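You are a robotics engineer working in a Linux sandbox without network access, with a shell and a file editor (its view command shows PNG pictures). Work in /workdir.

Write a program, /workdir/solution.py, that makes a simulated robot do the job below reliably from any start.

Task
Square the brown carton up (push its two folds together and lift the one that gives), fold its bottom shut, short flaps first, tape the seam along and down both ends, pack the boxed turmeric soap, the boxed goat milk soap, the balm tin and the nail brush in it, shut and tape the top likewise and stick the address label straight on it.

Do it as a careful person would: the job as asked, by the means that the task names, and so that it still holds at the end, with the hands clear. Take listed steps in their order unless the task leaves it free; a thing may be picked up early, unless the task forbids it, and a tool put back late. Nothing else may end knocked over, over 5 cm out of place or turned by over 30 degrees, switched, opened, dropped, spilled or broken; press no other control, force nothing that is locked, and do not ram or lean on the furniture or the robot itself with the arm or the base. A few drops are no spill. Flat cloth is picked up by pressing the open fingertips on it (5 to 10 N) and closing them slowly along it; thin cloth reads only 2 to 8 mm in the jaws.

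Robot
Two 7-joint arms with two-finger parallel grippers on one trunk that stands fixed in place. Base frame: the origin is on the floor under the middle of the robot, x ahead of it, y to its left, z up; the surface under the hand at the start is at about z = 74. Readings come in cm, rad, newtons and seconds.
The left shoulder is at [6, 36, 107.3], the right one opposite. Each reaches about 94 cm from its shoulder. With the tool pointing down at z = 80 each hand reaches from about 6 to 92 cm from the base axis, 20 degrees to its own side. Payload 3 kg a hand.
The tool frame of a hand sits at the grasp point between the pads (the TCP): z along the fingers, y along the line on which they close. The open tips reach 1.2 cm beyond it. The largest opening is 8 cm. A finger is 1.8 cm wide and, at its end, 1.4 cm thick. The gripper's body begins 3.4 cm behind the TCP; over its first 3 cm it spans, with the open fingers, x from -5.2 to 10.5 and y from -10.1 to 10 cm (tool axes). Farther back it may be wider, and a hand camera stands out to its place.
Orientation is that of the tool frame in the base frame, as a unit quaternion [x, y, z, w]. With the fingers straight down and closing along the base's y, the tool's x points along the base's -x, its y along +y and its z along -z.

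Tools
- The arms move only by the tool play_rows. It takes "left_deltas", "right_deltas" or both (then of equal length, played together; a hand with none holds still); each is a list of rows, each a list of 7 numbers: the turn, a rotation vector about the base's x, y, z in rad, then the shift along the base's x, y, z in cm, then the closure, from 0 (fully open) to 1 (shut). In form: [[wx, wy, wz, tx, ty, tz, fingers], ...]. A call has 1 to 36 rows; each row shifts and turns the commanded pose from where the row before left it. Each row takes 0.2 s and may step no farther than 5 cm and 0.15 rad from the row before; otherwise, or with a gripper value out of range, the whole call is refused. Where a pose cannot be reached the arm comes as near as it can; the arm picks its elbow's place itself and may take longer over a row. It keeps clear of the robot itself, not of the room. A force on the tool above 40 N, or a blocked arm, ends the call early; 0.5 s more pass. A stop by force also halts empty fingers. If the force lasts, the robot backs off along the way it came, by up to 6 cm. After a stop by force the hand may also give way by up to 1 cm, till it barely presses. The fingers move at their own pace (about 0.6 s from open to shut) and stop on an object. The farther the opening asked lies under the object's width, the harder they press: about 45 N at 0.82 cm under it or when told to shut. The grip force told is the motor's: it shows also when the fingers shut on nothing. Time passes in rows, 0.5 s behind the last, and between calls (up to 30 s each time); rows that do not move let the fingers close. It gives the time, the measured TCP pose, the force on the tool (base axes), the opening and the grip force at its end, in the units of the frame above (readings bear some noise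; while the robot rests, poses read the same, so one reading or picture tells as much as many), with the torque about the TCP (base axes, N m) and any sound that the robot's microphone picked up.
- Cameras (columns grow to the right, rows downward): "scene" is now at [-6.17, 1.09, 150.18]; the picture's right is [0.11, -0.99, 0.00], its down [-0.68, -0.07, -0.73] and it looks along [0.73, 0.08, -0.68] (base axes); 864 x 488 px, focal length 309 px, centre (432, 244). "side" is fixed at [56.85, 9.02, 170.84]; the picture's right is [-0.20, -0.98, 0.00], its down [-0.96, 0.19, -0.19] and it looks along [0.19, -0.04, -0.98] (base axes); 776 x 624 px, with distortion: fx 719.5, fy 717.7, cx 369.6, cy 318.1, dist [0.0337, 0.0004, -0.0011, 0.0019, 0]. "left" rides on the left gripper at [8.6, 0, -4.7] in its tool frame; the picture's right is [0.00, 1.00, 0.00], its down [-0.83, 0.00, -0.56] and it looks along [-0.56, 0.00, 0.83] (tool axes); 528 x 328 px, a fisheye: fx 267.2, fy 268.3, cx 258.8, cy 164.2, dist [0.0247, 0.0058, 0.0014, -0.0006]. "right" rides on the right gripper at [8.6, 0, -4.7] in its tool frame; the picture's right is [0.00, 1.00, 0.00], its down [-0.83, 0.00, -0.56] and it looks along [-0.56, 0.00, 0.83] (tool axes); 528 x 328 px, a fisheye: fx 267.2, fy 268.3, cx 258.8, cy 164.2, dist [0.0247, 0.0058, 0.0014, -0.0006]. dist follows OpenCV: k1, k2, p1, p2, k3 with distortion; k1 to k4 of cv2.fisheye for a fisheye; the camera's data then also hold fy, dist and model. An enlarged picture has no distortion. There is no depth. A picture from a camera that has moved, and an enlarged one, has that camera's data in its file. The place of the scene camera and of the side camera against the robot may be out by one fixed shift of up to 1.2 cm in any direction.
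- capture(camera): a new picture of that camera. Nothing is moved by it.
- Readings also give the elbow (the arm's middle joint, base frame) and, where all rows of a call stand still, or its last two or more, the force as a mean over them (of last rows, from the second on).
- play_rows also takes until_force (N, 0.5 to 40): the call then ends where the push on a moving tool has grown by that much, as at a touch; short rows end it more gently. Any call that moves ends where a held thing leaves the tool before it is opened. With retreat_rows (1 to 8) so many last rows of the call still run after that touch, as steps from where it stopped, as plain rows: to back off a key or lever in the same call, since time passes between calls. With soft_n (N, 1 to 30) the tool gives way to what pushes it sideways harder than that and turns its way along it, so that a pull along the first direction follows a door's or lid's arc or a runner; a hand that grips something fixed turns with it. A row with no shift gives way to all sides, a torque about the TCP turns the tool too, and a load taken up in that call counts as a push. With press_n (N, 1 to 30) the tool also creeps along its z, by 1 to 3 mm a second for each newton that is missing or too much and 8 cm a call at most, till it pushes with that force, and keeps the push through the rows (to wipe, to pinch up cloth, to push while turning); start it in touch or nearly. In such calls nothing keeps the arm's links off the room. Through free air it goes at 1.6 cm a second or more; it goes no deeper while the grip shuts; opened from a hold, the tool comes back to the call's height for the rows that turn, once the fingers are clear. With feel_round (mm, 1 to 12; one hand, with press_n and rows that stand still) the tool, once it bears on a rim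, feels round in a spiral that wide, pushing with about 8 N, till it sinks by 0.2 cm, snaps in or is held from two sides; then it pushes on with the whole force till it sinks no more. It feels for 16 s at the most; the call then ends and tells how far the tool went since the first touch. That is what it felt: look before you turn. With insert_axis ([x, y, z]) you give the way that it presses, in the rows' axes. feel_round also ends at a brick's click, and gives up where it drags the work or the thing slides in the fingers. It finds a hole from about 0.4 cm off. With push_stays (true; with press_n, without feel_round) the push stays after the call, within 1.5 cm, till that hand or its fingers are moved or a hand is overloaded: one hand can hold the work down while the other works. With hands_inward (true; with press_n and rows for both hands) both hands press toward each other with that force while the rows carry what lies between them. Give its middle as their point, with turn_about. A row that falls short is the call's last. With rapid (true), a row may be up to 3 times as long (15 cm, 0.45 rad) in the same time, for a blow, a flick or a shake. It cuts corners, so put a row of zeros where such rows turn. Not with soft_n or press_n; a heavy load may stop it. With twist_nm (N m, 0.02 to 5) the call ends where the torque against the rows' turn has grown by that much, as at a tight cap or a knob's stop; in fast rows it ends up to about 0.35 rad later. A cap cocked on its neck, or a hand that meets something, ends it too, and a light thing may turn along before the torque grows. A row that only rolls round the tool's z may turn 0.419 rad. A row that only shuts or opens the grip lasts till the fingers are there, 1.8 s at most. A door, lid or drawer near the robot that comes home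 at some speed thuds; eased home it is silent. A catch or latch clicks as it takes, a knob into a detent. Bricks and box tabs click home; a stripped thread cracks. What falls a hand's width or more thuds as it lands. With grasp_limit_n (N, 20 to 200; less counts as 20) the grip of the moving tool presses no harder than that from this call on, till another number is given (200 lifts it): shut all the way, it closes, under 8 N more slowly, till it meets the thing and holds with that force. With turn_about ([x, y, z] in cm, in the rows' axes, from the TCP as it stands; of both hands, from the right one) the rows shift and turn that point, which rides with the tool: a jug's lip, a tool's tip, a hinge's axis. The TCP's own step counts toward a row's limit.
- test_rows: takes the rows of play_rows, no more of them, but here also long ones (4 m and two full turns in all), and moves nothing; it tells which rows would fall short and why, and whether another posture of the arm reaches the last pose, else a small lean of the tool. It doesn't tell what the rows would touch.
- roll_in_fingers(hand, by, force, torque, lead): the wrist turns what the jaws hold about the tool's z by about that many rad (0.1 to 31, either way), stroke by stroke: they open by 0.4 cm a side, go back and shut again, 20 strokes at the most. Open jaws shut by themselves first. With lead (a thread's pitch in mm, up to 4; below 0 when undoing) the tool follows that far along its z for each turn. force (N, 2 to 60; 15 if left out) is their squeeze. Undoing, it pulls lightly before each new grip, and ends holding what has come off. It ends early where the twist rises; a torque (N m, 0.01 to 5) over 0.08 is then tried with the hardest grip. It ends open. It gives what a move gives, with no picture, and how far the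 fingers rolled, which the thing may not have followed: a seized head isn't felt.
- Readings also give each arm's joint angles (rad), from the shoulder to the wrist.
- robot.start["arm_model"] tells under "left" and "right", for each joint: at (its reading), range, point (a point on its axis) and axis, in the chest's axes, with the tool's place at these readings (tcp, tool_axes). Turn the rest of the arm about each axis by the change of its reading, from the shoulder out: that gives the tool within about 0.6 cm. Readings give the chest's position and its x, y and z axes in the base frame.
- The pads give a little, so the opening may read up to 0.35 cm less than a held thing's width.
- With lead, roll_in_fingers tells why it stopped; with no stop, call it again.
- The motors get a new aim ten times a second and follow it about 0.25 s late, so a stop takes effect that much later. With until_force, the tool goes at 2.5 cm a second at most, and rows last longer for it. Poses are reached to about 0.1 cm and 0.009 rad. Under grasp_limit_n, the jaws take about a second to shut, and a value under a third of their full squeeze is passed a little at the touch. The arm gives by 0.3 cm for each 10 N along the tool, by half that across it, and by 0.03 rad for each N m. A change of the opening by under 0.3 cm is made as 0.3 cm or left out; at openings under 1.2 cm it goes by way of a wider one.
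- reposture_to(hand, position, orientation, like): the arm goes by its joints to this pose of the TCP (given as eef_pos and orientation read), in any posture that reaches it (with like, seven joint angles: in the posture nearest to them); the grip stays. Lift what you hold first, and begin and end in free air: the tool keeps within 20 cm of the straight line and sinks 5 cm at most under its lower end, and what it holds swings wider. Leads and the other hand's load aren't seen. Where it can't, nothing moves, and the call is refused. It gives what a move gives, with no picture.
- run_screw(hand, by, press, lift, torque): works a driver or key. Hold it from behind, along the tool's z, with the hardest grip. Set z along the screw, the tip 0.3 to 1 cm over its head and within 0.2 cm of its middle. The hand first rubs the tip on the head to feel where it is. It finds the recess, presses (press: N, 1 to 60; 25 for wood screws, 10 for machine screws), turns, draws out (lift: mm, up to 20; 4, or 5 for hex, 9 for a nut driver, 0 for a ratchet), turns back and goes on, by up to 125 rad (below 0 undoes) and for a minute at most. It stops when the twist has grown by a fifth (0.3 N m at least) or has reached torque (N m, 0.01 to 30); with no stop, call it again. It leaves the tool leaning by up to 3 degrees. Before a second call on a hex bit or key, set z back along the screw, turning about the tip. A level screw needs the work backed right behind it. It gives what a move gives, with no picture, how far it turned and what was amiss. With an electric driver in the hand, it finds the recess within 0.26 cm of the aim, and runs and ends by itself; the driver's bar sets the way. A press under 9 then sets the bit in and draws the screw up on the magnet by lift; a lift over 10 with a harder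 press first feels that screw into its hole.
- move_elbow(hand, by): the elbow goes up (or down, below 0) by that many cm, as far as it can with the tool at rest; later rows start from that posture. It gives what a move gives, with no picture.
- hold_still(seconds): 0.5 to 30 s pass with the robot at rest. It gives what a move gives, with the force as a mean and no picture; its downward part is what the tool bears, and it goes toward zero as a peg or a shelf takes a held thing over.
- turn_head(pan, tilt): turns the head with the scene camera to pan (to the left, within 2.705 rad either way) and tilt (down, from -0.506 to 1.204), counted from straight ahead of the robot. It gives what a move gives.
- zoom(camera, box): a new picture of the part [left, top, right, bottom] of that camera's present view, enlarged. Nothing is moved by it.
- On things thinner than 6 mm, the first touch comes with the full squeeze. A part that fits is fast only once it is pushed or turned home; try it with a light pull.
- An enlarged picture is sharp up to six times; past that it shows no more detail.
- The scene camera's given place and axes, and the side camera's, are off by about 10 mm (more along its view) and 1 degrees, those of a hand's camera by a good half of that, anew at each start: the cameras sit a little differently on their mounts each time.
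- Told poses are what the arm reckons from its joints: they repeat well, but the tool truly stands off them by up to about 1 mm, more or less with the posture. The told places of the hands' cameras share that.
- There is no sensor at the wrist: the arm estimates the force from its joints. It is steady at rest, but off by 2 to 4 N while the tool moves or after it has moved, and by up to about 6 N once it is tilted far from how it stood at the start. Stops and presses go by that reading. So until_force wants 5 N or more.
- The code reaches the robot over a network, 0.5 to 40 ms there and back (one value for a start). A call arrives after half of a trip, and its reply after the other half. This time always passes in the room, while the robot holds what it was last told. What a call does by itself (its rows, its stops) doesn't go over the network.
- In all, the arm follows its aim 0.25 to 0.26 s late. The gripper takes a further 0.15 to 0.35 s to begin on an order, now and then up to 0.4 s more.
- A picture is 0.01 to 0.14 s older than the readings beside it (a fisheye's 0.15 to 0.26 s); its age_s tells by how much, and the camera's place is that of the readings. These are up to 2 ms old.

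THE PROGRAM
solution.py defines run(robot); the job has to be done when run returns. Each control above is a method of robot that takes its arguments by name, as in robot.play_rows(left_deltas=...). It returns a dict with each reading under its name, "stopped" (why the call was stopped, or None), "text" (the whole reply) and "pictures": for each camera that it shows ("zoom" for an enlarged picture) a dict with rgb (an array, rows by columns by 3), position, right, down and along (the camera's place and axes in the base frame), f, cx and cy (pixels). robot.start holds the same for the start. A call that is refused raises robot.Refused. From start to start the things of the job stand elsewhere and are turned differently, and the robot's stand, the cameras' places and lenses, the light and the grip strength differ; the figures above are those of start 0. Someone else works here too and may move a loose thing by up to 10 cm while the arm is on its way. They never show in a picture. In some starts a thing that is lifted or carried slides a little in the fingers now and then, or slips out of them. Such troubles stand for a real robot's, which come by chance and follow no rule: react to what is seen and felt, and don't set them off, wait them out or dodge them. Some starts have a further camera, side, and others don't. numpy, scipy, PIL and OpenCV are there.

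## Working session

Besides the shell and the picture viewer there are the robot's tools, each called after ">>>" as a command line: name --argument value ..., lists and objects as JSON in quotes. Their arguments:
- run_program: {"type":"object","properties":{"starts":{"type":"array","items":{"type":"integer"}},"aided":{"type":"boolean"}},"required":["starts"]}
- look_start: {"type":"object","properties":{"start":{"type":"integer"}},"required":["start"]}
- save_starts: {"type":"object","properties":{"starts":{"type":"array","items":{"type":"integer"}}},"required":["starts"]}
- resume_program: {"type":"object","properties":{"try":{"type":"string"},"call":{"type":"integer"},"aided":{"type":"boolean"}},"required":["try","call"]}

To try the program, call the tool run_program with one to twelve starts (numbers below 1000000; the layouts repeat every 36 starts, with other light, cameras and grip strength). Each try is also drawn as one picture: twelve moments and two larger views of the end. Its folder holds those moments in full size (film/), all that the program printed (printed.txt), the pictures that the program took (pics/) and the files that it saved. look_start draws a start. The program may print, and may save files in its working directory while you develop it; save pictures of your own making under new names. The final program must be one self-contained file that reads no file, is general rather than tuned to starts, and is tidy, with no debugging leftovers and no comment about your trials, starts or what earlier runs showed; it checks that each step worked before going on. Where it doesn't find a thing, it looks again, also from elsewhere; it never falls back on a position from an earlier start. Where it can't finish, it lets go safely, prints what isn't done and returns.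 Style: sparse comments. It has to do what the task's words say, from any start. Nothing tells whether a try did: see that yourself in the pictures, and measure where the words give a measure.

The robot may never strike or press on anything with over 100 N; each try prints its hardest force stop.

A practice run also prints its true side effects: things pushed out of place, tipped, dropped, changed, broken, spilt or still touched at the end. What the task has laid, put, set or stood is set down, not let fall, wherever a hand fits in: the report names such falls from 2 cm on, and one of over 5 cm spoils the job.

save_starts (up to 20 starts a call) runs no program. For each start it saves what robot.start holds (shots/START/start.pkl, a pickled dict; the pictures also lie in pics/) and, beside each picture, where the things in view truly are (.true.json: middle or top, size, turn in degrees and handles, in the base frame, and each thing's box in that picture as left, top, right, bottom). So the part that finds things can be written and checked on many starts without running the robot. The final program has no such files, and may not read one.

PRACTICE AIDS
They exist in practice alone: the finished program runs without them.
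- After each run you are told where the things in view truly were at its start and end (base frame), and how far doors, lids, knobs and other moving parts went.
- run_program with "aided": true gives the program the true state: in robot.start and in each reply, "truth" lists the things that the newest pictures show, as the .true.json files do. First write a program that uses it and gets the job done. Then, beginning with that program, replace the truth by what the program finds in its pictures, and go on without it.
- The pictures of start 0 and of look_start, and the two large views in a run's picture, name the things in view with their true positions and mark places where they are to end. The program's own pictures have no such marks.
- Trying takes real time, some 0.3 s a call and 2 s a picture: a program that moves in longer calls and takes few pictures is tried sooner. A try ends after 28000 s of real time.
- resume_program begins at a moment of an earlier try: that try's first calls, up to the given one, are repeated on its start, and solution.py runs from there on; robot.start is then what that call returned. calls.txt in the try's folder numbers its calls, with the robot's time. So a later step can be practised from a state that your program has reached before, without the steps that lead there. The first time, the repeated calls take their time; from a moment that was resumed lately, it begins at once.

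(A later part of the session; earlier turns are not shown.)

```bash
cd /workdir; cat src/b_vision.py; cat dev/b.sh dev/stop.py dev/t.py dev/sag.py dev/g.sh dev/sum.sh; ls runs | tail -20; ls dev
```

```text
# ---------------------------------------------------------------- vision

FOCAL, WIDE, HIGH = 267.0, 720, 400
MIDDLE = np.array([WIDE / 2, HIGH / 2])
CORNERS = np.array(list(itertools.product((0, 1), repeat=3)), float)


def ramp(x, low, high):
    return np.clip((x - low) / (high - low), 0, 1)


TONES = {
    'brown': lambda r, b, light: ramp(r - b, 0.15, 0.5) * ramp(r, -0.1, 0.1),
    'cream': lambda r, b, light: ramp(r - b, 0.0, 0.35) * ramp(r, -0.15, 0.0) * ramp(b + 2 * r, -0.4, -0.2),
    'green': lambda r, b, light: ramp(-r, 0.1, 0.4),
    'red': lambda r, b, light: ramp(r, 0.3, 0.65),
    'yellow': lambda r, b, light: ramp(-b - r, 0.2, 0.6) * ramp(r, -0.1, 0.0),
    'white': lambda r, b, light: light - 2 * np.maximum(np.abs(r) - 0.12, 0) - 2 * np.maximum(np.abs(b) - 0.15, 0),
}


class Eye:
    """A hand camera: its lens, its colour cast and the error of its mount."""

    def __init__(self, shot):
        x, y = (np.mgrid[:HIGH, :WIDE][::-1] - MIDDLE[:, None, None]) / FOCAL
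        r = np.maximum(np.hypot(x, y), 1e-9)
        t = np.arctan(r)
        scale = t * np.polyval([*shot['dist'][::-1], 1], t * t) / r
        self.u = (shot['cx'] + shot['f'] * x * scale).astype(np.float32)
        self.v = (shot['cy'] + shot['fy'] * y * scale).astype(np.float32)
        rows, columns = shot['rgb'].shape[:2]
        self.inside = (self.u > 1) & (self.u < columns - 2) & (self.v > 1) & (self.v < rows - 2)
        self.mount = np.zeros(6)
        self.cast = None


class View:
    """One picture of a hand camera, freed of distortion and colour cast."""

    def __init__(self, eye, shot, opening):
        self.eye = eye
        self.told = np.array(shot['position']), np.column_stack([shot[k] for k in ('right', 'down', 'along')])
        self.rgb = cv2.remap(shot['rgb'].astype(np.float32), eye.u, eye.v, cv2.INTER_LINEAR)
        logs = np.log(cv2.GaussianBlur(self.rgb, (0, 0), 0.8) + 8)
        chroma = logs[..., ::2] - logs[..., 1:2]
        self.valid = eye.inside & ~self.fingers(opening)
        if eye.cast is None:
            eye.cast = np.median(chroma[self.valid & (np.abs(chroma).max(2) < 0.25)], axis=0)
        self.channels = (*np.moveaxis(chroma - eye.cast, 2, 0), logs[..., 1])
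        self.tones = {}

    @staticmethod
    def fingers(opening):
        axes = np.column_stack([Y, np.cross(CAMERA_AXIS, Y), CAMERA_AXIS])
        mask = np.zeros((HIGH, WIDE), np.uint8)
        for s in (1, -1):
            finger = vec(-1.7, s * (opening / 2 - 0.6), -2) + CORNERS * vec(3.4, s * 3.2, 3.9)
            q = (finger - CAMERA) @ axes
            cv2.fillConvexPoly(mask, cv2.convexHull((MIDDLE + FOCAL * q[:, :2] / q[:, 2:]).astype(np.int32)), 1)
        return mask > 0

    def tone(self, name):
        if name not in self.tones:
            self.tones[name] = TONES[name](*self.channels).astype(np.float32)
        return self.tones[name]

    def project(self, points):
        p, R = self.told
        mount = self.eye.mount
        q = (points - p - R @ mount[:3]) @ R @ Rotation.from_rotvec(np.radians(mount[3:])).as_matrix()
        return MIDDLE + FOCAL * q[..., :2] / np.maximum(q[..., 2:], 1.0)

    def sample(self, image, pixels):
        """Values of an image at these pixels, NaN where nothing can be seen."""
        pixels = pixels.astype(np.float32)
        image = np.where(self.valid, image, np.nan).astype(np.float32)
        return cv2.remap(image, pixels[..., 0], pixels[..., 1], cv2.INTER_LINEAR, borderValue=np.nan)

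    def mask(self, solids):
        mask = np.zeros((HIGH, WIDE), np.uint8)
        for solid in solids:
            cv2.fillConvexPoly(mask, cv2.convexHull((16 * self.project(solid)).astype(np.int32)), 1, shift=4)
        return mask

    def outline(self, solids):
        """Points on the silhouette of convex solids: corner numbers, shares between them, pixels, normals."""
        parts, first = [], 0
        for solid in solids:
            q = self.project(solid)
            hull = cv2.convexHull(q.astype(np.float32), returnPoints=False)[:, 0]
            for i, j in zip(hull, np.roll(hull, -1)):
                step = q[j] - q[i]
                length = np.linalg.norm(step)
                if length < 2:
                    continue
                count = int(min(length, 600) / 5) + 1
                t = (np.arange(count) + 0.5) / count
                normal = vec(step[1], -step[0]) / length
                parts.append(np.column_stack([np.full(count, first + i), np.full(count, first + j), t,
                                              q[i] + t[:, None] * step, np.tile(normal, (count, 1))]))
            first += len(solid)
        rows = np.vstack(parts or [np.zeros((1, 7))])
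        beyond = rows[:, 3:5] + np.array([2.0, 4.0])[:, None, None] * rows[:, 5:7]
        rows = rows[(self.sample(self.mask(solids), beyond) < 0.3).all(0)]
        return rows[:, :2].astype(int), rows[:, 2:3], rows[:, 3:5], rows[:, 5:7]

    def edge_offsets(self, tone, pixels, normals, reach):
        """How far along each normal the tone ends, and how clearly."""
        steps = np.arange(-reach - 3, reach + 4)
        profile = self.sample(self.tone(tone), pixels[:, None] + steps[:, None] * normals[:, None])
        windows = np.lib.stride_tricks.sliding_window_view(profile, 7, axis=1)
        drop = np.nan_to_num(windows @ vec(0.25, 0.35, 0.4, 0, -0.4, -0.35, -0.25))
        best = np.argmax(drop * (1 - 0.4 * np.abs(steps[3:-3]) / reach), axis=1)
        offset = best - reach
        for _ in range(2):
            across = (pixels[:, None] + (offset[:, None] + np.arange(-3, 4))[..., None] * normals[:, None]).astype(np.float32)
            change = np.diff(cv2.remap(self.rgb, across[..., 0], across[..., 1], cv2.INTER_LINEAR), axis=1)
            slope = np.maximum((change * change.sum(1, keepdims=True)).sum(2), 0) ** 2 + 1e-9
            offset = offset + slope @ (np.arange(6) - 2.5) / slope.sum(1)
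        return offset, drop[np.arange(len(best)), best]


def block(origin, a, b, c):
    return origin + CORNERS @ np.array([a, b, c])


def slab(pose, length, width, low, high):
    a, b = heading(pose[2]) * length, heading(pose[2] + 90) * width
    return block(at_height(pose, low) - (a + b) / 2, a, b, (high - low) * Z)


def disc(centre, radius, low, high):
    return np.array([at_height(centre + radius * heading(a), z) for a in range(0, 360, 15) for z in (low, high)])


def fit(model, guess, spread, views, tone, reaches=(20, 12, 7, 4, 3), eye=None):
    """Moves the model's outline onto the edges of a tone. Gives its parameters and the share that matched.

    With an eye, that camera's mount is estimated as well."""
    count = len(guess)
    prior = np.r_[guess, np.zeros(6 if eye else 0)].astype(float)
    spread = np.r_[spread, [0.6] * (6 if eye else 0)]
    x = np.r_[guess, eye.mount if eye else []].astype(float)

    def corners(x):
        if eye:
            eye.mount = x[count:]
        return model(x[:count])

    def misfit(x):
        points = np.vstack(corners(x))
        errors = []
        for view, ends, t, edge, normals in found:
            q = view.project(points)
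            errors.append(((q[ends[:, 0]] * (1 - t) + q[ends[:, 1]] * t - edge) * normals).sum(1))
        return np.concatenate(errors)

    for reach in reaches:
        solids, found, clear = corners(x), [], []
        for view in views:
            ends, t, pixels, normals = view.outline(solids)
            if len(pixels):
                offset, drop = view.edge_offsets(tone, pixels, normals, reach)
                found.append((view, ends, t, pixels + offset[:, None] * normals, normals))
                clear.append(drop > 0.25)
        if not found:
            return x[:count], 0.0
        clear = np.concatenate(clear)
        for scale in (reach / 2, reach / 3, reach / 4):
            error = misfit(x)
            J = np.column_stack([(misfit(x + d) - error) / 0.01 for d in 0.01 * np.eye(len(x))])
            weight = clear / (1 + (error / scale) ** 2) / (4 * scale) ** 2
            x = x - np.linalg.solve(J.T @ (weight[:, None] * J) + np.diag(spread ** -2.0),
                                    J.T @ (weight * error) + (x - prior) / spread ** 2)
    return x[:count], float(np.mean(clear & (np.abs(misfit(x)) < 2)))


def plan_view(views, tone, heights, middle, radius, cell):
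    """The least of a tone that any view shows above each place at these heights; also gives the places."""
    steps = np.arange(-radius, radius, cell)
    places = np.stack(np.broadcast_arrays(middle[0] + steps[:, None], middle[1] + steps, 0.0), -1)
    layers = [view.sample(view.tone(tone), view.project(places + z * Z)) for view in views for z in heights]
    return np.fmin.reduce(layers), places


def rectangle(length, width):
    """Points round a rectangle, each with its outward normal."""
    shares = np.linspace(-0.38, 0.38, 5)
    return np.array([row for s in (1, -1) for t in shares
                     for row in ([s * length / 2, t * width, s, 0], [t * length, s * width / 2, 0, s])])


def circle(radius):
    return np.array([[radius * cos(a), radius * sin(a), cos(a), sin(a)] for a in range(0, 360, 18)])


def spot(views, tone, shape, heights, middle, radius, yaws=range(-90, 90, 4), gap=0.5):
    """Where a tone best fills a shape and ends at its rim: pose, and the share of the rim that agrees."""
    cell = gap / 2
    margin = int((np.linalg.norm(shape[:, :2], axis=1).max() + gap) / cell) + 2
    plan, places = plan_view(views, tone, heights, middle, radius + margin * cell, cell)
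    size = len(plan) - 2 * margin
    best = None, -1
    for yaw in yaws:
        turned = shape.reshape(-1, 2, 2) @ rot(Z, -yaw)[:2, :2]
        score = 0
        for point, normal in turned:
            inner, outer = (plan[i:i + size, j:j + size] for i, j in
                            (np.rint((point + s * gap * normal) / cell).astype(int) + margin for s in (-1, 1)))
            contrast = np.nan_to_num(inner - outer, nan=0.1)
            score = score + np.clip(contrast, -0.3, 0.3) / 0.3 + 0.02 * contrast
        i, j = np.unravel_index(np.argmax(score), score.shape)
        if score[i, j] / len(shape) > best[1]:
            best = vec(*places[i + margin, j + margin, :2], yaw), score[i, j] / len(shape)
    return best
#!/bin/bash
cd /workdir; dev/mk.sh src/*.py dev/dbg.py "$@"
_at=Job.attempt
class _End(BaseException): pass
def _at2(self,step):
    _at(self,step)
    if step.__name__==_STOP and not _REC[0].replaying: raise _End
Job.attempt=_at2
_run=run
def run(robot):
    try: _run(robot)
    except _End: pass
import sys,re,glob; sys.path.insert(0,'/workdir/dev')
import cam,numpy as np
from scipy.spatial.transform import Rotation as Ro
np.set_printoptions(precision=2,suppress=True,linewidth=220)
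def groups(name):
    G=[];last=-9
    for l in open(f'/workdir/runs/{name}/dbg.txt'):
        m=re.match(r'\[(\d+)\]\s+go meet_wall',l)
        if m:
            i=int(m[1])
            if i!=last+1: G.append([])
            G[-1].append(i); last=i
    return G
def state(r):
    T={t['name']:t for t in r['truth']}; c=T.get('brown carton inside'); g=T.get('red tape gun')
    p=np.array(r['right_eef_pos']); R=Ro.from_quat(r['right_orientation']).as_matrix()
    y=np.radians((c['yaw']+90)%180-90); u=np.array([np.cos(y),np.sin(y),0]); v=np.array([-u[1],u[0],0])
    nose=-R[:,0]; face=np.cross(nose,v)*np.sign(np.cross(nose,v)@(u+[0,0,1]))
    ro=p+18.3*nose-3.45*face; top=91.4 if c['top'][2]>85 else 83.8
    o=f"along {(ro-c['top'])@u:.2f} across {(ro-c['top'])@v:.2f} up {ro[2]-top:.2f} slope {np.degrees(np.arctan2(-nose[2],nose@u)):.1f} lean {np.degrees(np.arcsin(R[:,2]@u)):.1f} M {np.array(r['right_ft_torque'])@v:.2f} Fu {np.array(r['right_force'])@u:.1f} Fz {r['right_force'][2]:.1f} box {c['top'][0]} LFz {r['left_force'][2]}"
    if g: o+=f" gun {R.T@(np.array(g['handles'][0])-p)} {R.T@(np.array(g['centre'])-p)}"
    return o
if __name__=='__main__':
  for s in sys.argv[2:]:
    name='073_start'+s; L=cam.logs(name); g=groups(name)[int(sys.argv[1])]
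    for i in range(g[-1]-1,g[-1]+3): print(s,i,state(L[i][2]))
import sys,glob,re; sys.path.insert(0,'/workdir/dev')
import cam,numpy as np
from scipy.spatial.transform import Rotation as Ro
for name in sys.argv[1:]:
    L=cam.logs(name); S={int(l[1:l.index(']')]):l for l in open(f'/workdir/runs/{name}/dbg.txt') if 'held_gun' in l}; o=[]
    for i in range(3,len(L)-1):
        n,kw,r=L[i]
        if n=='play_rows' and kw.get('grasp_limit_n')==200 and 'right_deltas' in kw:
            b=L[i+1][2]; t={t['name']:t for t in b['truth']}.get('red tape gun'); k=min([k for k in S if k>i],default=None)
            R=Ro.from_quat(b['right_orientation']).as_matrix(); h=R.T@(np.array(t['handles'][0])-b['right_eef_pos'])
            o.append(f"{i}: x{h[0]-5.2:.1f} tilt {t['tilt']}->{k and S[k].split(']')[1].split()[-1]}")
    print(name,' | '.join(o[:12]))
#!/bin/bash
# g.sh RUN A B [WIDTH]
awk -F'[][]' -v a=$2 -v b=$3 '($2>=a && $2<=b)' /workdir/runs/$1/dbg.txt | sed -e 's/  */ /g; s/\[ /[/g; s/ go / /; s/ t[0-9.]* / /' | cut -c1-${4:-150}
#!/bin/bash
# sum.sh RUNPREFIX : one-line state and mishaps per try
for d in /workdir/runs/$1*; do echo "== $(basename $d): $(grep DONE $d/dbg.txt | tail -1) | $(tail -1 $d/printed.txt | cut -c1-90)"; grep -E "MISHAP|False|leant|thud|left the" $d/dbg.txt | sed -e 's/  */ /g; s/ go / /; s/(the readings.*//' | cut -c1-${2:-210} | head -${3:-8}; done
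073_start60
073_start61
073_start76
073_start81
074_start51
075_start58
076_start61
077_start112
077_start117
077_start120
077_start63
077_start64
077_start65
077_start67
077_start68
077_start69
077_start70
077_start71
077_start73
078_start117
b.sh
cam.py
com.py
dbg.py
drift.py
e.py
e2.py
e3.py
e4.py
e5.py
e_i.py
e_sq.py
elb.py
ends.py
g.sh
i.py
k2.py
kin.py
lean.py
lf.txt
lib0.py
mk.sh
moved.py
off.py
p1.py
rec.py
rip.py
s.png
sag.py
sheet.py
src_c9
st.py
stop.py
sum.sh
summ.py
summ.txt
t.py
t2.py
tr.py
unf.py
```

```bash
cd /workdir; cat dev/dbg.py dev/mk.sh dev/rec.py; dev/g.sh 078_start117 148 215 220
```

```text
import sys as _sys
np.set_printoptions(precision=2, suppress=True, linewidth=220)
_D=open('dbg.txt','w'); _T={}
def dbg(*a):
    r=_REC[0]; _print(f'[{r._k if r else 0}]',*a,file=_D,flush=True)
def _where():
    f=_sys._getframe(2); o=[]
    while f and len(o)<1:
        if 'self' in f.f_locals and isinstance(f.f_locals['self'],Job) and f.f_code.co_name not in ('search','search_with','<lambda>'): o.append(f'{f.f_code.co_name}:{f.f_lineno}')
        f=f.f_back
    return ' '.join(o)
def _carton():
    T={k[13:]:t for k,t in _T.items() if 'carton' in k}; s=''
    P={k:np.array(T[k]['centre']) for k in ('','back wall','left wall','right wall') if k in T}
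    for a,b in (('left wall','right wall'),('','back wall')):
        if a in P and b in P: s+=f'mid {(P[a]+P[b])/2} '; break
    if '' in T: s+=f"front {T['']['centre']} yaw {T['']['yaw']} tilt {T[''].get('tilt')} "
    elif 'inside' in T: s+=f"in {T['inside']['top']} yaw {T['inside']['yaw']} "
    w=[T[k]['now'] if k!='back wall' else 180-T[k]['now'] for k in ('left wall','right wall','back wall') if k in T]
    return s+(f'th {w[0]:.1f} ' if w else '')+' '.join(f"{k[0] if k[:2]!='ba' else 'k'}{k.split()[1][0].upper()}{t['now']:.0f}" for k,t in sorted(T.items()) if 'flap' in k)
def _true(key):
    if key=='carton': return _carton()
    return ' '.join(f"{t.get('centre')} yaw {t.get('yaw')} tilt {t.get('tilt')} {t.get('handles','')}" for k,t in _T.items() if key in k)
def _hook():
    look,play=Arms.look,Arms.play
    def look2(self,*h):
        n=len(_SEEN); v=look(self,*h); _T.clear()
        for r in _SEEN[n:]: _T.update({t['name']:t for t in r})
        return v
    def play2(self,steps,options):
        try: return play(self,steps,options)
        finally: note(self,steps)
    def note(self,steps):
        r=self.reply
        ex=[l for l in r['text'].split('\n') if not l.startswith(('t:','left_','right_','chest','head','left joints allow','right joints allow','stops so'))]
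        dbg('  go',_where(),f"t{r['t']}",*[f"{h[0]} {np.array(r[h+'_eef_pos'])} F{np.round(r[h+'_force']).astype(int)} w{r[h+'_width']}"+(f" e{r['left_elbow'][1]:.0f}" if h=='left' else f" M{np.round(r['right_ft_torque'],1)}" if any(k in _where() for k in ('lay_','meet','roll','_gun')) else '') for h in HANDS if h in steps[0]],*(['>>']+ex if ex else []))
    Arms.look,Arms.play=look2,play2
    for name,key in (('locate_lying','carton'),('locate_standing','carton'),('locate_gun','tape gun'),('locate_label','address'),('locate_good',None)):
        def mk(f,name,key):
            def g(*a,**k):
                x,q=f(*a,**k); dbg('SEE',_where(),name[7:],x,'%.2f'%q,'| TRUE',_true(key or a[0])); return x,q
            return g
        globals()[name]=mk(globals()[name],name,key)
_fit=fit
def fit(*a,**k):
    x,q=_fit(*a,**k)
    if isinstance(_sys._getframe(1).f_locals.get('self'),Job): dbg('FIT',(lambda:_where())(),x,'%.2f'%q)
    return x,q
def _more():
    def mk(name,key):
        f=globals()[name]
        def g(views,p,R):
            x,q=f(views,p,R); t=_T.get(key)
            dbg('SEE',name[7:],x,'%.2f'%q,*(['| TRUE',R.T@(np.array(t.get('handles',[t['centre']])[0])-p),R.T@(np.array(t['centre'])-p),t.get('yaw'),t.get('tilt')] if t else [])); return x,q
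        globals()[name]=g
    mk('locate_held_gun','red tape gun'); mk('locate_held_label','address label')
    tp=taped
    def tp2(views,box,along,down):
        r=tp(views,box,along,down); dbg('TAPED',np.mean(along),r); return r
    globals()['taped']=tp2
    at,lg=Job.attempt,Job.let_go
    def at2(self,step):
        at(self,step); dbg('DONE',step.__name__,self.arms.reply['t'])
    def lg2(self):
        import traceback; e=_sys.exc_info(); dbg('MISHAP',e[1],[f'{f.name}:{f.lineno}' for f in traceback.extract_tb(e[2])][1:4],self.arms.reply.get('stopped')); lg(self)
    Job.attempt,Job.let_go=at2,lg2
_more()
_SEEN=[]
_hook()
#!/bin/bash
# usage: mk.sh files... [@try call]
cd /workdir; F=(); LOG=None; N=0
while [ $# -gt 0 ]; do case $1 in @*) LOG="'/workdir/runs/${1:1}/log.pkl'"; N=$2; shift;; *) F+=($1);; esac; shift; done
cat "${F[@]}" dev/rec.py > solution.py; echo "run=_wrap(run,$LOG,$N)" >> solution.py; python3 -m py_compile solution.py; rm -rf __pycache__
import pickle as _pk, os as _os
class _Rec:
    """dev only: logs replies; on a resume, replays the logged ones first"""
    def __init__(s,robot,log=None,n=0):
        s._r=robot; s.Refused=robot.Refused; s._old=[]; s._n=n; s._k=0; s._f=open('log.pkl','wb'); s.start=robot.start; s._warned=False
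        if log:
            f=open(log,'rb')
            while True:
                try: s._old.append(_pk.load(f))
                except EOFError: break
            s.start=s._old.pop(0)
        _pk.dump(s.start,s._f)
    @property
    def replaying(s): return s._k<s._n
    def __getattr__(s,name):
        def call(**kw):
            if s._k<s._n:
                nm,okw,r=s._old.pop(0)
                assert nm==name,('replay differs',s._k+1,nm,name)
                if not s._warned and not _same(okw,kw): _print('!! replay args differ at call',s._k+1,name); s._warned=True
            else:
                try: r=getattr(s._r,name)(**kw)
                except s.Refused as e: r=('refused',str(e))
            s._k+=1
            if name=='capture' and '_SEEN' in globals(): _SEEN.append(r.get('truth') or [])
            _pk.dump((name,kw,r),s._f); s._f.flush()
            if isinstance(r,tuple): raise s.Refused(r[1])
            return r
        return call
def _same(a,b):
    if set(a)!=set(b): return False
    for k in a:
        try:
            if np.shape(a[k])!=np.shape(b[k]) or not np.allclose(a[k],b[k],atol=2e-2): return False
        except TypeError:
            if a[k]!=b[k]: return False
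    return True
_print=print
_REC=[None]
def print(*a,**k):
    r=_REC[0]
    if r is not None and r.replaying: return
    _print(f'[{r._k if r else 0}]',*a,**k,flush=True)
def _wrap(fn,log,n):
    def run(robot):
        _REC[0]=_Rec(robot,log,n); fn(_REC[0])
    return run
[148] SEE find_box:724 standing [67.03 -4.51 -16.36 90.86 76.1 75.39 50.77 50.36] 0.86 | TRUE mid [66.95 -4.5 86.4 ] front [69.2, 2.8, 86.4] yaw 164.0 tilt 90 th 89.3 kB50 kT1 fB50 fT1 lB95 lT-0 rB91
[148] DONE fold_long_flaps 225.6
[149] take_gun:1090 r [73.5 -36.6 95.9] F[1 -1 0] w7.98 M[0. 0. 0.1]
[151] SEE take_gun:1090 gun [69.18 -39.76 10.05] 1.00 | TRUE [72.2, -37.4, 77.4] yaw 10.0 tilt 0 [[63.3, -40.8, 77.4]]
[152] take_gun:1091 r [69.31 -39.69 84.49] F[1 -3 1] w6.39 M[0.2 0.1 0.1]
[154] FIT take_gun:1092 [69.15 -39.74 10.06] 0.97
[155] lift:1061 r [69.29 -39.58 77.42] F[1 0 2] w6.39
[156] lift:1063 r [69.29 -39.59 77.41] F[1 0 2] w2.21
[157] lift:1066 r [69.29 -39.62 81.42] F[0 1 -4] w2.21
[158] fetch_gun:1106 r [69.3 -39.57 87.44] F[1 -2 -5] w2.21 M[-0.1 0.4 0.2]
[159] fetch_gun:1108 r [80.3 -25.02 116.07] F[2 -1 -5] w2.21 M[0.4 0.1 0.2]
[160] find_box:724 l [69.45 3.63 107.45] F[0 1 1] w0.0 e28
[162] SEE find_box:724 standing [67.08 -4.54 -16.34 90.78 73.56 73.02 50.59 50.2 ] 0.88 | TRUE mid [66.95 -4.5 86.4 ] front [69.2, 2.8, 86.4] yaw 164.0 tilt 90 th 89.3 kB50 fB50 fT1 lB95 lT-0 rB91
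[163] fetch_gun:1111 l [72.28 -8.92 125.19] F[2 0 0] w8.0 e25
[164] fetch_gun:1111 l [72.85 -11.74 129.14] F[3 1 1] w8.0 e23
[166] SEE held_gun [0.15 0.21 0.68] 0.81 | TRUE [6.14 0. -0.04] [-3.16 1.75 0.06] 77.0 91
[167] lay_strip:1155 l [64.14 -4.04 100.93] F[3 0 0] w8.0 e24
[168] lay_strip:1156 l [64.15 -4.22 92.92] F[0 2 20] w7.82 e21
[169] lay_strip:1157 r [88.23 -10.85 103.66] F[3 0 -3] w2.21 M[-0. 0. 0.3]
[170] meet_wall:1128 r [86.96 -10.48 103.66] F[2 -3 -4] w2.21 M[0.2 -0.1 0.6]
[171] meet_wall:1128 r [86.7 -10.5 103.65] F[2 -1 -4] w2.21 M[0.2 -0.1 0.5]
[172] meet_wall:1128 r [86.43 -10.39 103.64] F[2 -2 -4] w2.21 M[0.2 0. 0.5]
[173] meet_wall:1128 r [86.24 -10.33 103.64] F[1 0 -3] w2.21 M[0. -0. 0.4]
[174] meet_wall:1128 r [85.98 -10.23 103.63] F[2 -1 -2] w2.21 M[-0.1 -0. 0.4]
[175] meet_wall:1128 r [85.76 -10.19 103.62] F[2 -3 -4] w2.21 M[0. -0. 0.5]
[176] meet_wall:1128 r [85.48 -10.13 103.68] F[1 -2 -4] w2.21 M[0.1 -0.2 0.3]
[177] meet_wall:1128 r [85.3 -10.1 103.62] F[5 -2 -5] w2.21 M[0.1 -0.6 0.4]
[178] lay_strip:1160 r [84.86 -10.01 106.91] F[4 -3 -5] w2.23 M[0. -0.6 0.3] >> heard: rip
[179] lay_strip:1162 r [78.82 -8.09 110.49] F[3 -2 -3] w2.21 M[0.1 0.2 0.5]
[180] lay_strip:1164 r [78.88 -8.13 110.1 ] F[1 -1 -4] w2.21 M[0.1 0.2 0.3]
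[181] lay_strip:1164 r [78.85 -8.14 110.08] F[0 -1 -2] w2.21 M[0.1 0.2 0.2]
[182] lay_strip:1164 r [78.8 -8.12 110.08] F[1 -1 4] w2.21 M[0. 0.2 0.2] >> heard: snap, rip
[183] roll:1137 r [77.88 -7.81 110.08] F[4 -3 4] w2.21 M[0. 0.2 0.5]
[184] roll:1137 r [76.74 -7.49 110.08] F[4 -2 4] w2.21 M[0. 0.1 0.3] >> heard: rip
[185] roll:1137 r [75.5 -7.15 110.07] F[4 -1 5] w2.21 M[0.1 0.2 0.3] >> heard: rip
[186] lay_strip:1168 l [64.15 -4.03 94.84] F[3 2 -1] w8.0 e22
[187] lay_strip:1169 l [66.57 4.27 96.95] F[1 2 0] w4.0 e34
[188] lay_strip:1169 l [67.7 5.72 96.94] F[0 -1 -1] w4.0 e39
[189] lay_strip:1169 l [68.35 2.56 95.22] F[0 2 1] w4.0 e38
[190] lay_strip:1169 l [68.54 0.73 94.38] F[0 2 0] w4.0 e37
[191] lay_strip:1170 l [68.55 0.68 92.86] F[-4 4 16] w3.96 e37
[192] roll:1137 r [74.52 -6.86 110.09] F[4 -1 6] w2.21 M[0. 0.3 0.5]
[193] roll:1137 r [70.03 -5.52 110.2 ] F[5 -2 8] w2.21 M[-0.1 0. 0.6] >> heard: rip
[194] roll:1137 r [64.46 -3.9 110.18] F[5 -4 6] w2.21 M[0.1 -0.1 0.5] >> heard: rip
[195] roll:1137 r [58.26 -2.11 109.81] F[5 -2 8] w2.21 M[-0.1 -0.4 0.6] >> heard: rip
[196] roll:1137 r [52.81 -0.53 109.18] F[3 -2 5] w2.21 M[0. -0.2 0.5] >> heard: rip
[197] lay_strip:1173 r [41.12 2.91 101.48] F[4 0 -2] w2.21 M[0.2 0.3 0.5] >> heard: rip
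[198] meet_wall:1128 r [41.45 2.81 101.69] F[2 0 -4] w2.21 M[0.2 0.4 0.3]
[199] meet_wall:1128 r [41.63 2.79 101.71] F[1 -1 -3] w2.21 M[0.2 0.5 0.4]
[200] meet_wall:1128 r [41.82 2.72 101.63] F[-1 1 -2] w2.21 M[0.1 0.7 0.3]
[201] meet_wall:1128 r [42.02 2.73 101.67] F[-4 2 -4] w2.21 M[0.3 0.7 0.1] >> heard: rip
[202] meet_wall:1128 r [42.24 2.66 101.72] F[-4 2 -5] w2.23 M[0.4 0.8 0.2]
[203] lay_strip:1175 r [42.61 2.46 97.08] F[0 -1 -1] w2.32 M[0.1 0.6 0.7] >> heard: rip
[204] lay_strip:1178 r [45.67 1.54 100.05] F[-2 -2 -5] w2.32 M[0.2 0.5 0.2]
[205] lay_strip:1178 r [46.84 1.18 100.95] F[0 0 -4] w2.32 M[0.2 0.3 0.2] >> heard: snap
[206] lay_strip:1181 r [42.77 2.36 101.59] F[2 -1 -2] w2.32 M[-0.1 0.2 0.3]
[207] lay_strip:1183 l [68.77 1.22 93.96] F[-1 1 -1] w4.0 e37 r [43.18 -5.1 103.13] F[3 1 -4] w2.32 M[0.1 0.2 0.3]
[208] lay_strip:1183 l [68.93 1.81 95.86] F[1 0 -2] w4.0 e38 r [43.66 -12.5 104.58] F[3 0 -4] w2.32 M[0. 0.1 0.4]
[209] lay_strip:1183 l [68.58 8.08 100.63] F[-1 2 -1] w4.0 e41 r [43.67 -12.48 104.59] F[2 -1 -3] w2.32 M[-0. 0. 0.3]
[210] lay_strip:1183 l [68.5 11.3 102.85] F[0 -1 0] w4.0 e42 r [43.67 -12.48 104.59] F[1 -2 -2] w2.32 M[-0.1 0. 0.3]
[212] lay_strip:1184 r [60.19 -36.07 100.1 ] F[-1 0 -2] w2.21 M[-0.4 0.2 0. ]
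[213] put_back:1078 r [69.39 -39.77 87.55] F[2 1 -2] w2.21
[214] put_back:1079 r [69.3 -39.89 79.46] F[0 -2 -4] w2.21
[215] put_back:1080 r [69.34 -39.79 77.66] F[-1 -2 1] w2.21
```

```bash
cd /workdir; cat dev/cam.py dev/rip.py dev/ends.py; ls runs/078_start117 runs/078_start117/film; cat runs/078_start117/printed.txt | tail -30; sed -n 100,125p src/e_job.py
```

```text
import numpy as np, cv2, json, pickle
def load(png):
    c=json.load(open(png[:-4]+'.json'))
    for k in ('position','right','down','along','dist'):
        if k in c: c[k]=np.array(c[k],float)
    c['rgb']=cv2.imread(png)[:,:,::-1].copy(); return c
def logs(name):
    f=open(f'/workdir/runs/{name}/log.pkl','rb'); L=[]
    while True:
        try: L.append(pickle.load(f))
        except EOFError: return L
def project(c,P):
    d=np.asarray(P,float)-c['position']; z=np.maximum(d@c['along'],1e-3); x=d@c['right']/z; y=d@c['down']/z
    if c.get('model')=='fisheye':
        r=np.maximum(np.hypot(x,y),1e-9); t=np.arctan(r); k=c['dist']; t2=t*t
        s=t*(1+t2*(k[0]+t2*(k[1]+t2*(k[2]+t2*k[3]))))/r; x,y=x*s,y*s
    elif 'dist' in c:
        k=c['dist']; r2=x*x+y*y; s=1+r2*(k[0]+r2*(k[1]+r2*k[4]))
        x,y=x*s+2*k[2]*x*y+k[3]*(r2+2*x*x),y*s+k[2]*(r2+2*y*y)+2*k[3]*x*y
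    return np.stack([c['cx']+c['f']*x,c['cy']+c.get('fy',c['f'])*y],-1)
def ray(c,u,v):
    d=c['along']+c['right']*(u-c['cx'])/c['f']+c['down']*(v-c['cy'])/c['f']; return d/np.linalg.norm(d)
def hit(c,u,v,z):
    d=ray(c,u,v); return c['position']+d*(z-c['position'][2])/d[2]
def ortho(c,o,e1,e2,r1,r2,k=20,grid=True):
    """picture right=e1, up=e2, ranges r1,r2 in cm about o"""
    a=np.arange(r1[0]*k,r1[1]*k)/k; b=np.arange(r2[1]*k,r2[0]*k,-1)/k
    P=np.asarray(o,float)+a[None,:,None]*np.asarray(e1,float)+b[:,None,None]*np.asarray(e2,float)
    uv=project(c,P).astype(np.float32); im=cv2.remap(c['rgb'][:,:,::-1].copy(),uv[...,0],uv[...,1],cv2.INTER_CUBIC)
    if grid:
        g=im.copy(); st=1 if k>=25 else 2 if k>=12 else 5
        for i in range(int(np.ceil(r1[0]/st))*st,int(r1[1])+1,st):
            x=int((i-r1[0])*k); cv2.line(g,(x,0),(x,im.shape[0]),(255,255,0),1)
        for i in range(int(np.ceil(r2[0]/st))*st,int(r2[1])+1,st):
            y=int((r2[1]-i)*k); cv2.line(g,(0,y),(im.shape[1],y),(255,255,0),1)
        im=cv2.addWeighted(im,.75,g,.25,0)
        for i in range(int(np.ceil(r1[0]/st))*st,int(r1[1])+1,st): cv2.putText(im,str(i),(int((i-r1[0])*k)-6,12),0,.38,(0,255,255),1)
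        for i in range(int(np.ceil(r2[0]/st))*st,int(r2[1])+1,st): cv2.putText(im,str(i),(1,int((r2[1]-i)*k)+4),0,.38,(0,255,255),1)
    return im
import sys,glob; sys.path.insert(0,'/workdir/dev')
from t import *
for d in sorted(sum((glob.glob(f'/workdir/runs/{a}*') for a in sys.argv[1:]),[])):
    name=d.split('/')[-1]; L=cam.logs(name); G=groups(name); gf=max(e[2].get('right_gripper_force',0) for e in L[1:] if isinstance(e[2],dict))
    for g in G:
        if L[g[0]][2]['right_eef_pos'][0]<60 or len(g)<3: continue
        def M(i):
            r=L[i][2]; R=Ro.from_quat(r['right_orientation']).as_matrix(); return np.array(r['right_ft_torque'])@R[:,2]
        m0=np.mean([M(i) for i in g[:3]])
        print(name[9:],f'g{gf:.0f}',g[0],' '.join(f"{(m0-M(i))/.18:.1f}{'*'*L[i][2]['text'].count('rip,')+'*'*L[i][2]['text'].count(' rip') }" for i in range(g[-1]-2,g[-1]+2)),'w',L[g[-1]+1][2]['right_width'])
import sys,glob; sys.path.insert(0,'/workdir/dev')
from unf import *
def strip(b,views,k=7):
    s=np.arange(-21.5,21.5,1/k); out=[]
    for v,m in zip(views,(s<-11.3,np.abs(s)<=11.3,s>11.3)):
        P=surface(b,s[m][None],np.arange(8,-8,-1/k)[:,None]); uv=v.project(P).astype(np.float32)
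        out.append(cv2.remap(v.rgb[:,:,::-1].astype(np.uint8),uv[...,0],uv[...,1],cv2.INTER_CUBIC))
    return np.hstack(out)
ims=[]
for d in sorted(glob.glob(f'/workdir/runs/{sys.argv[1]}*')):
    name=d.split('/')[-1]; V=views(name); A=sorted(V['left']+V['right'],key=lambda v:v.n)
    T=sorted({int(l[1:l.index(']')]) for l in open(d+'/dbg.txt') if 'DONE tape' in l}); row=[]
    for n in T[:2]:
        r=[v for v in V['right'] if v.n<=n]; l=[v for v in V['left'] if v.n<=n]
        k=max(i for i,v in enumerate(l) if v.reply['left_eef_pos'][0]<52); far=[v for v in r if v.n==l[k].n+1][0]
        row.append(strip(lastbox(name,n),(l[k],r[-1],far)))
    if len(T)>1:
        b=lastbox(name,9999); row.append(ortho(V['left'][-1],b.top(),b.x[2],(-21.5,21.5),(-7,9),7))
    row+=[np.zeros((112,301,3),np.uint8)]*(3-len(row))
    cv2.putText(row[0],name[9:],(3,14),0,.5,(0,255,255),1); ims+=row
show(ims,3,301)
runs/078_start117:
calls.txt
dbg.txt
film
film.png
log.pkl
pics
printed.txt
solution.py

runs/078_start117/film:
00_0s.png
01_35s.png
02_77s.png
03_123s.png
04_177s.png
05_250s.png
06_349s.png
07_485s.png
08_666s.png
09_777s.png
10_909s.png
11_1011s.png
[623] Stopped: the tape does not reach down both ends. Not done: tape the bottom; turn the carton over; spread the top flaps; pack the goods; fold the top's short flaps; fold the top's long flaps; tape the top; stick the label on; check the label.
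        for h, size in MATS.items():
            def locate(seen):
                views[h] += seen
                return spot(seen, 'green', rectangle(*size), [MAT], vec(70, 32 * SIDE[h]), 18, gap=1.2)
            stations = [{h: (vec(x, y * SIDE[h], z), tilted(-X, 10), 0)} for x, y, z in ((56, 30, 106), (62, 24, 110), (52, 38, 110))]
            self.mats[h] = self.search('mat', stations, locate)
        for yaw, tilt, distance, forward, outward in ((265, 5, 33, 0, 0), (180, 25, 26, 0, -13), (95, 5, 33, 0, -2),
                                                      (95, 20, 25, -11, 0), (30, 25, 30, 0, 0), (150, 20, 24, 0, 0)):
            arms.go_towards(**{h: viewing(at_height(self.mats[h], MAT) + vec(forward, outward * SIDE[h], 0),
                                          heading(yaw * SIDE[h]), tilt, distance) for h in HANDS}, speed=4)
            for h, view in zip(HANDS, arms.look(*HANDS)):
                views[h].append(view)
        for h, size in MATS.items():
            self.mats[h], share = fit(lambda x: [slab(x, *size, TABLE, MAT)], self.mats[h], (2, 2, 8), views[h], 'green',
                                      (20, 14, 9, 5, 3, 3), arms.eyes[h])
            if share < 0.5:
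                raise Failed('the views of the mat do not agree')
        self.edge = table_edge(views['left'] + views['right'])
        self.place = vec(self.edge + 12.5, -4.2, 0)
        self.lying = vec(self.edge + 16, (self.mats['left'][1] + self.mats['right'][1]) / 2 + 5, 0, 0)

    # ---- squaring up

    def slide_to_edge(self):
        """Drags the flat carton between the mats, its near flaps beyond the table's edge."""
        arms, mat = self.arms, self.mats['left']
```

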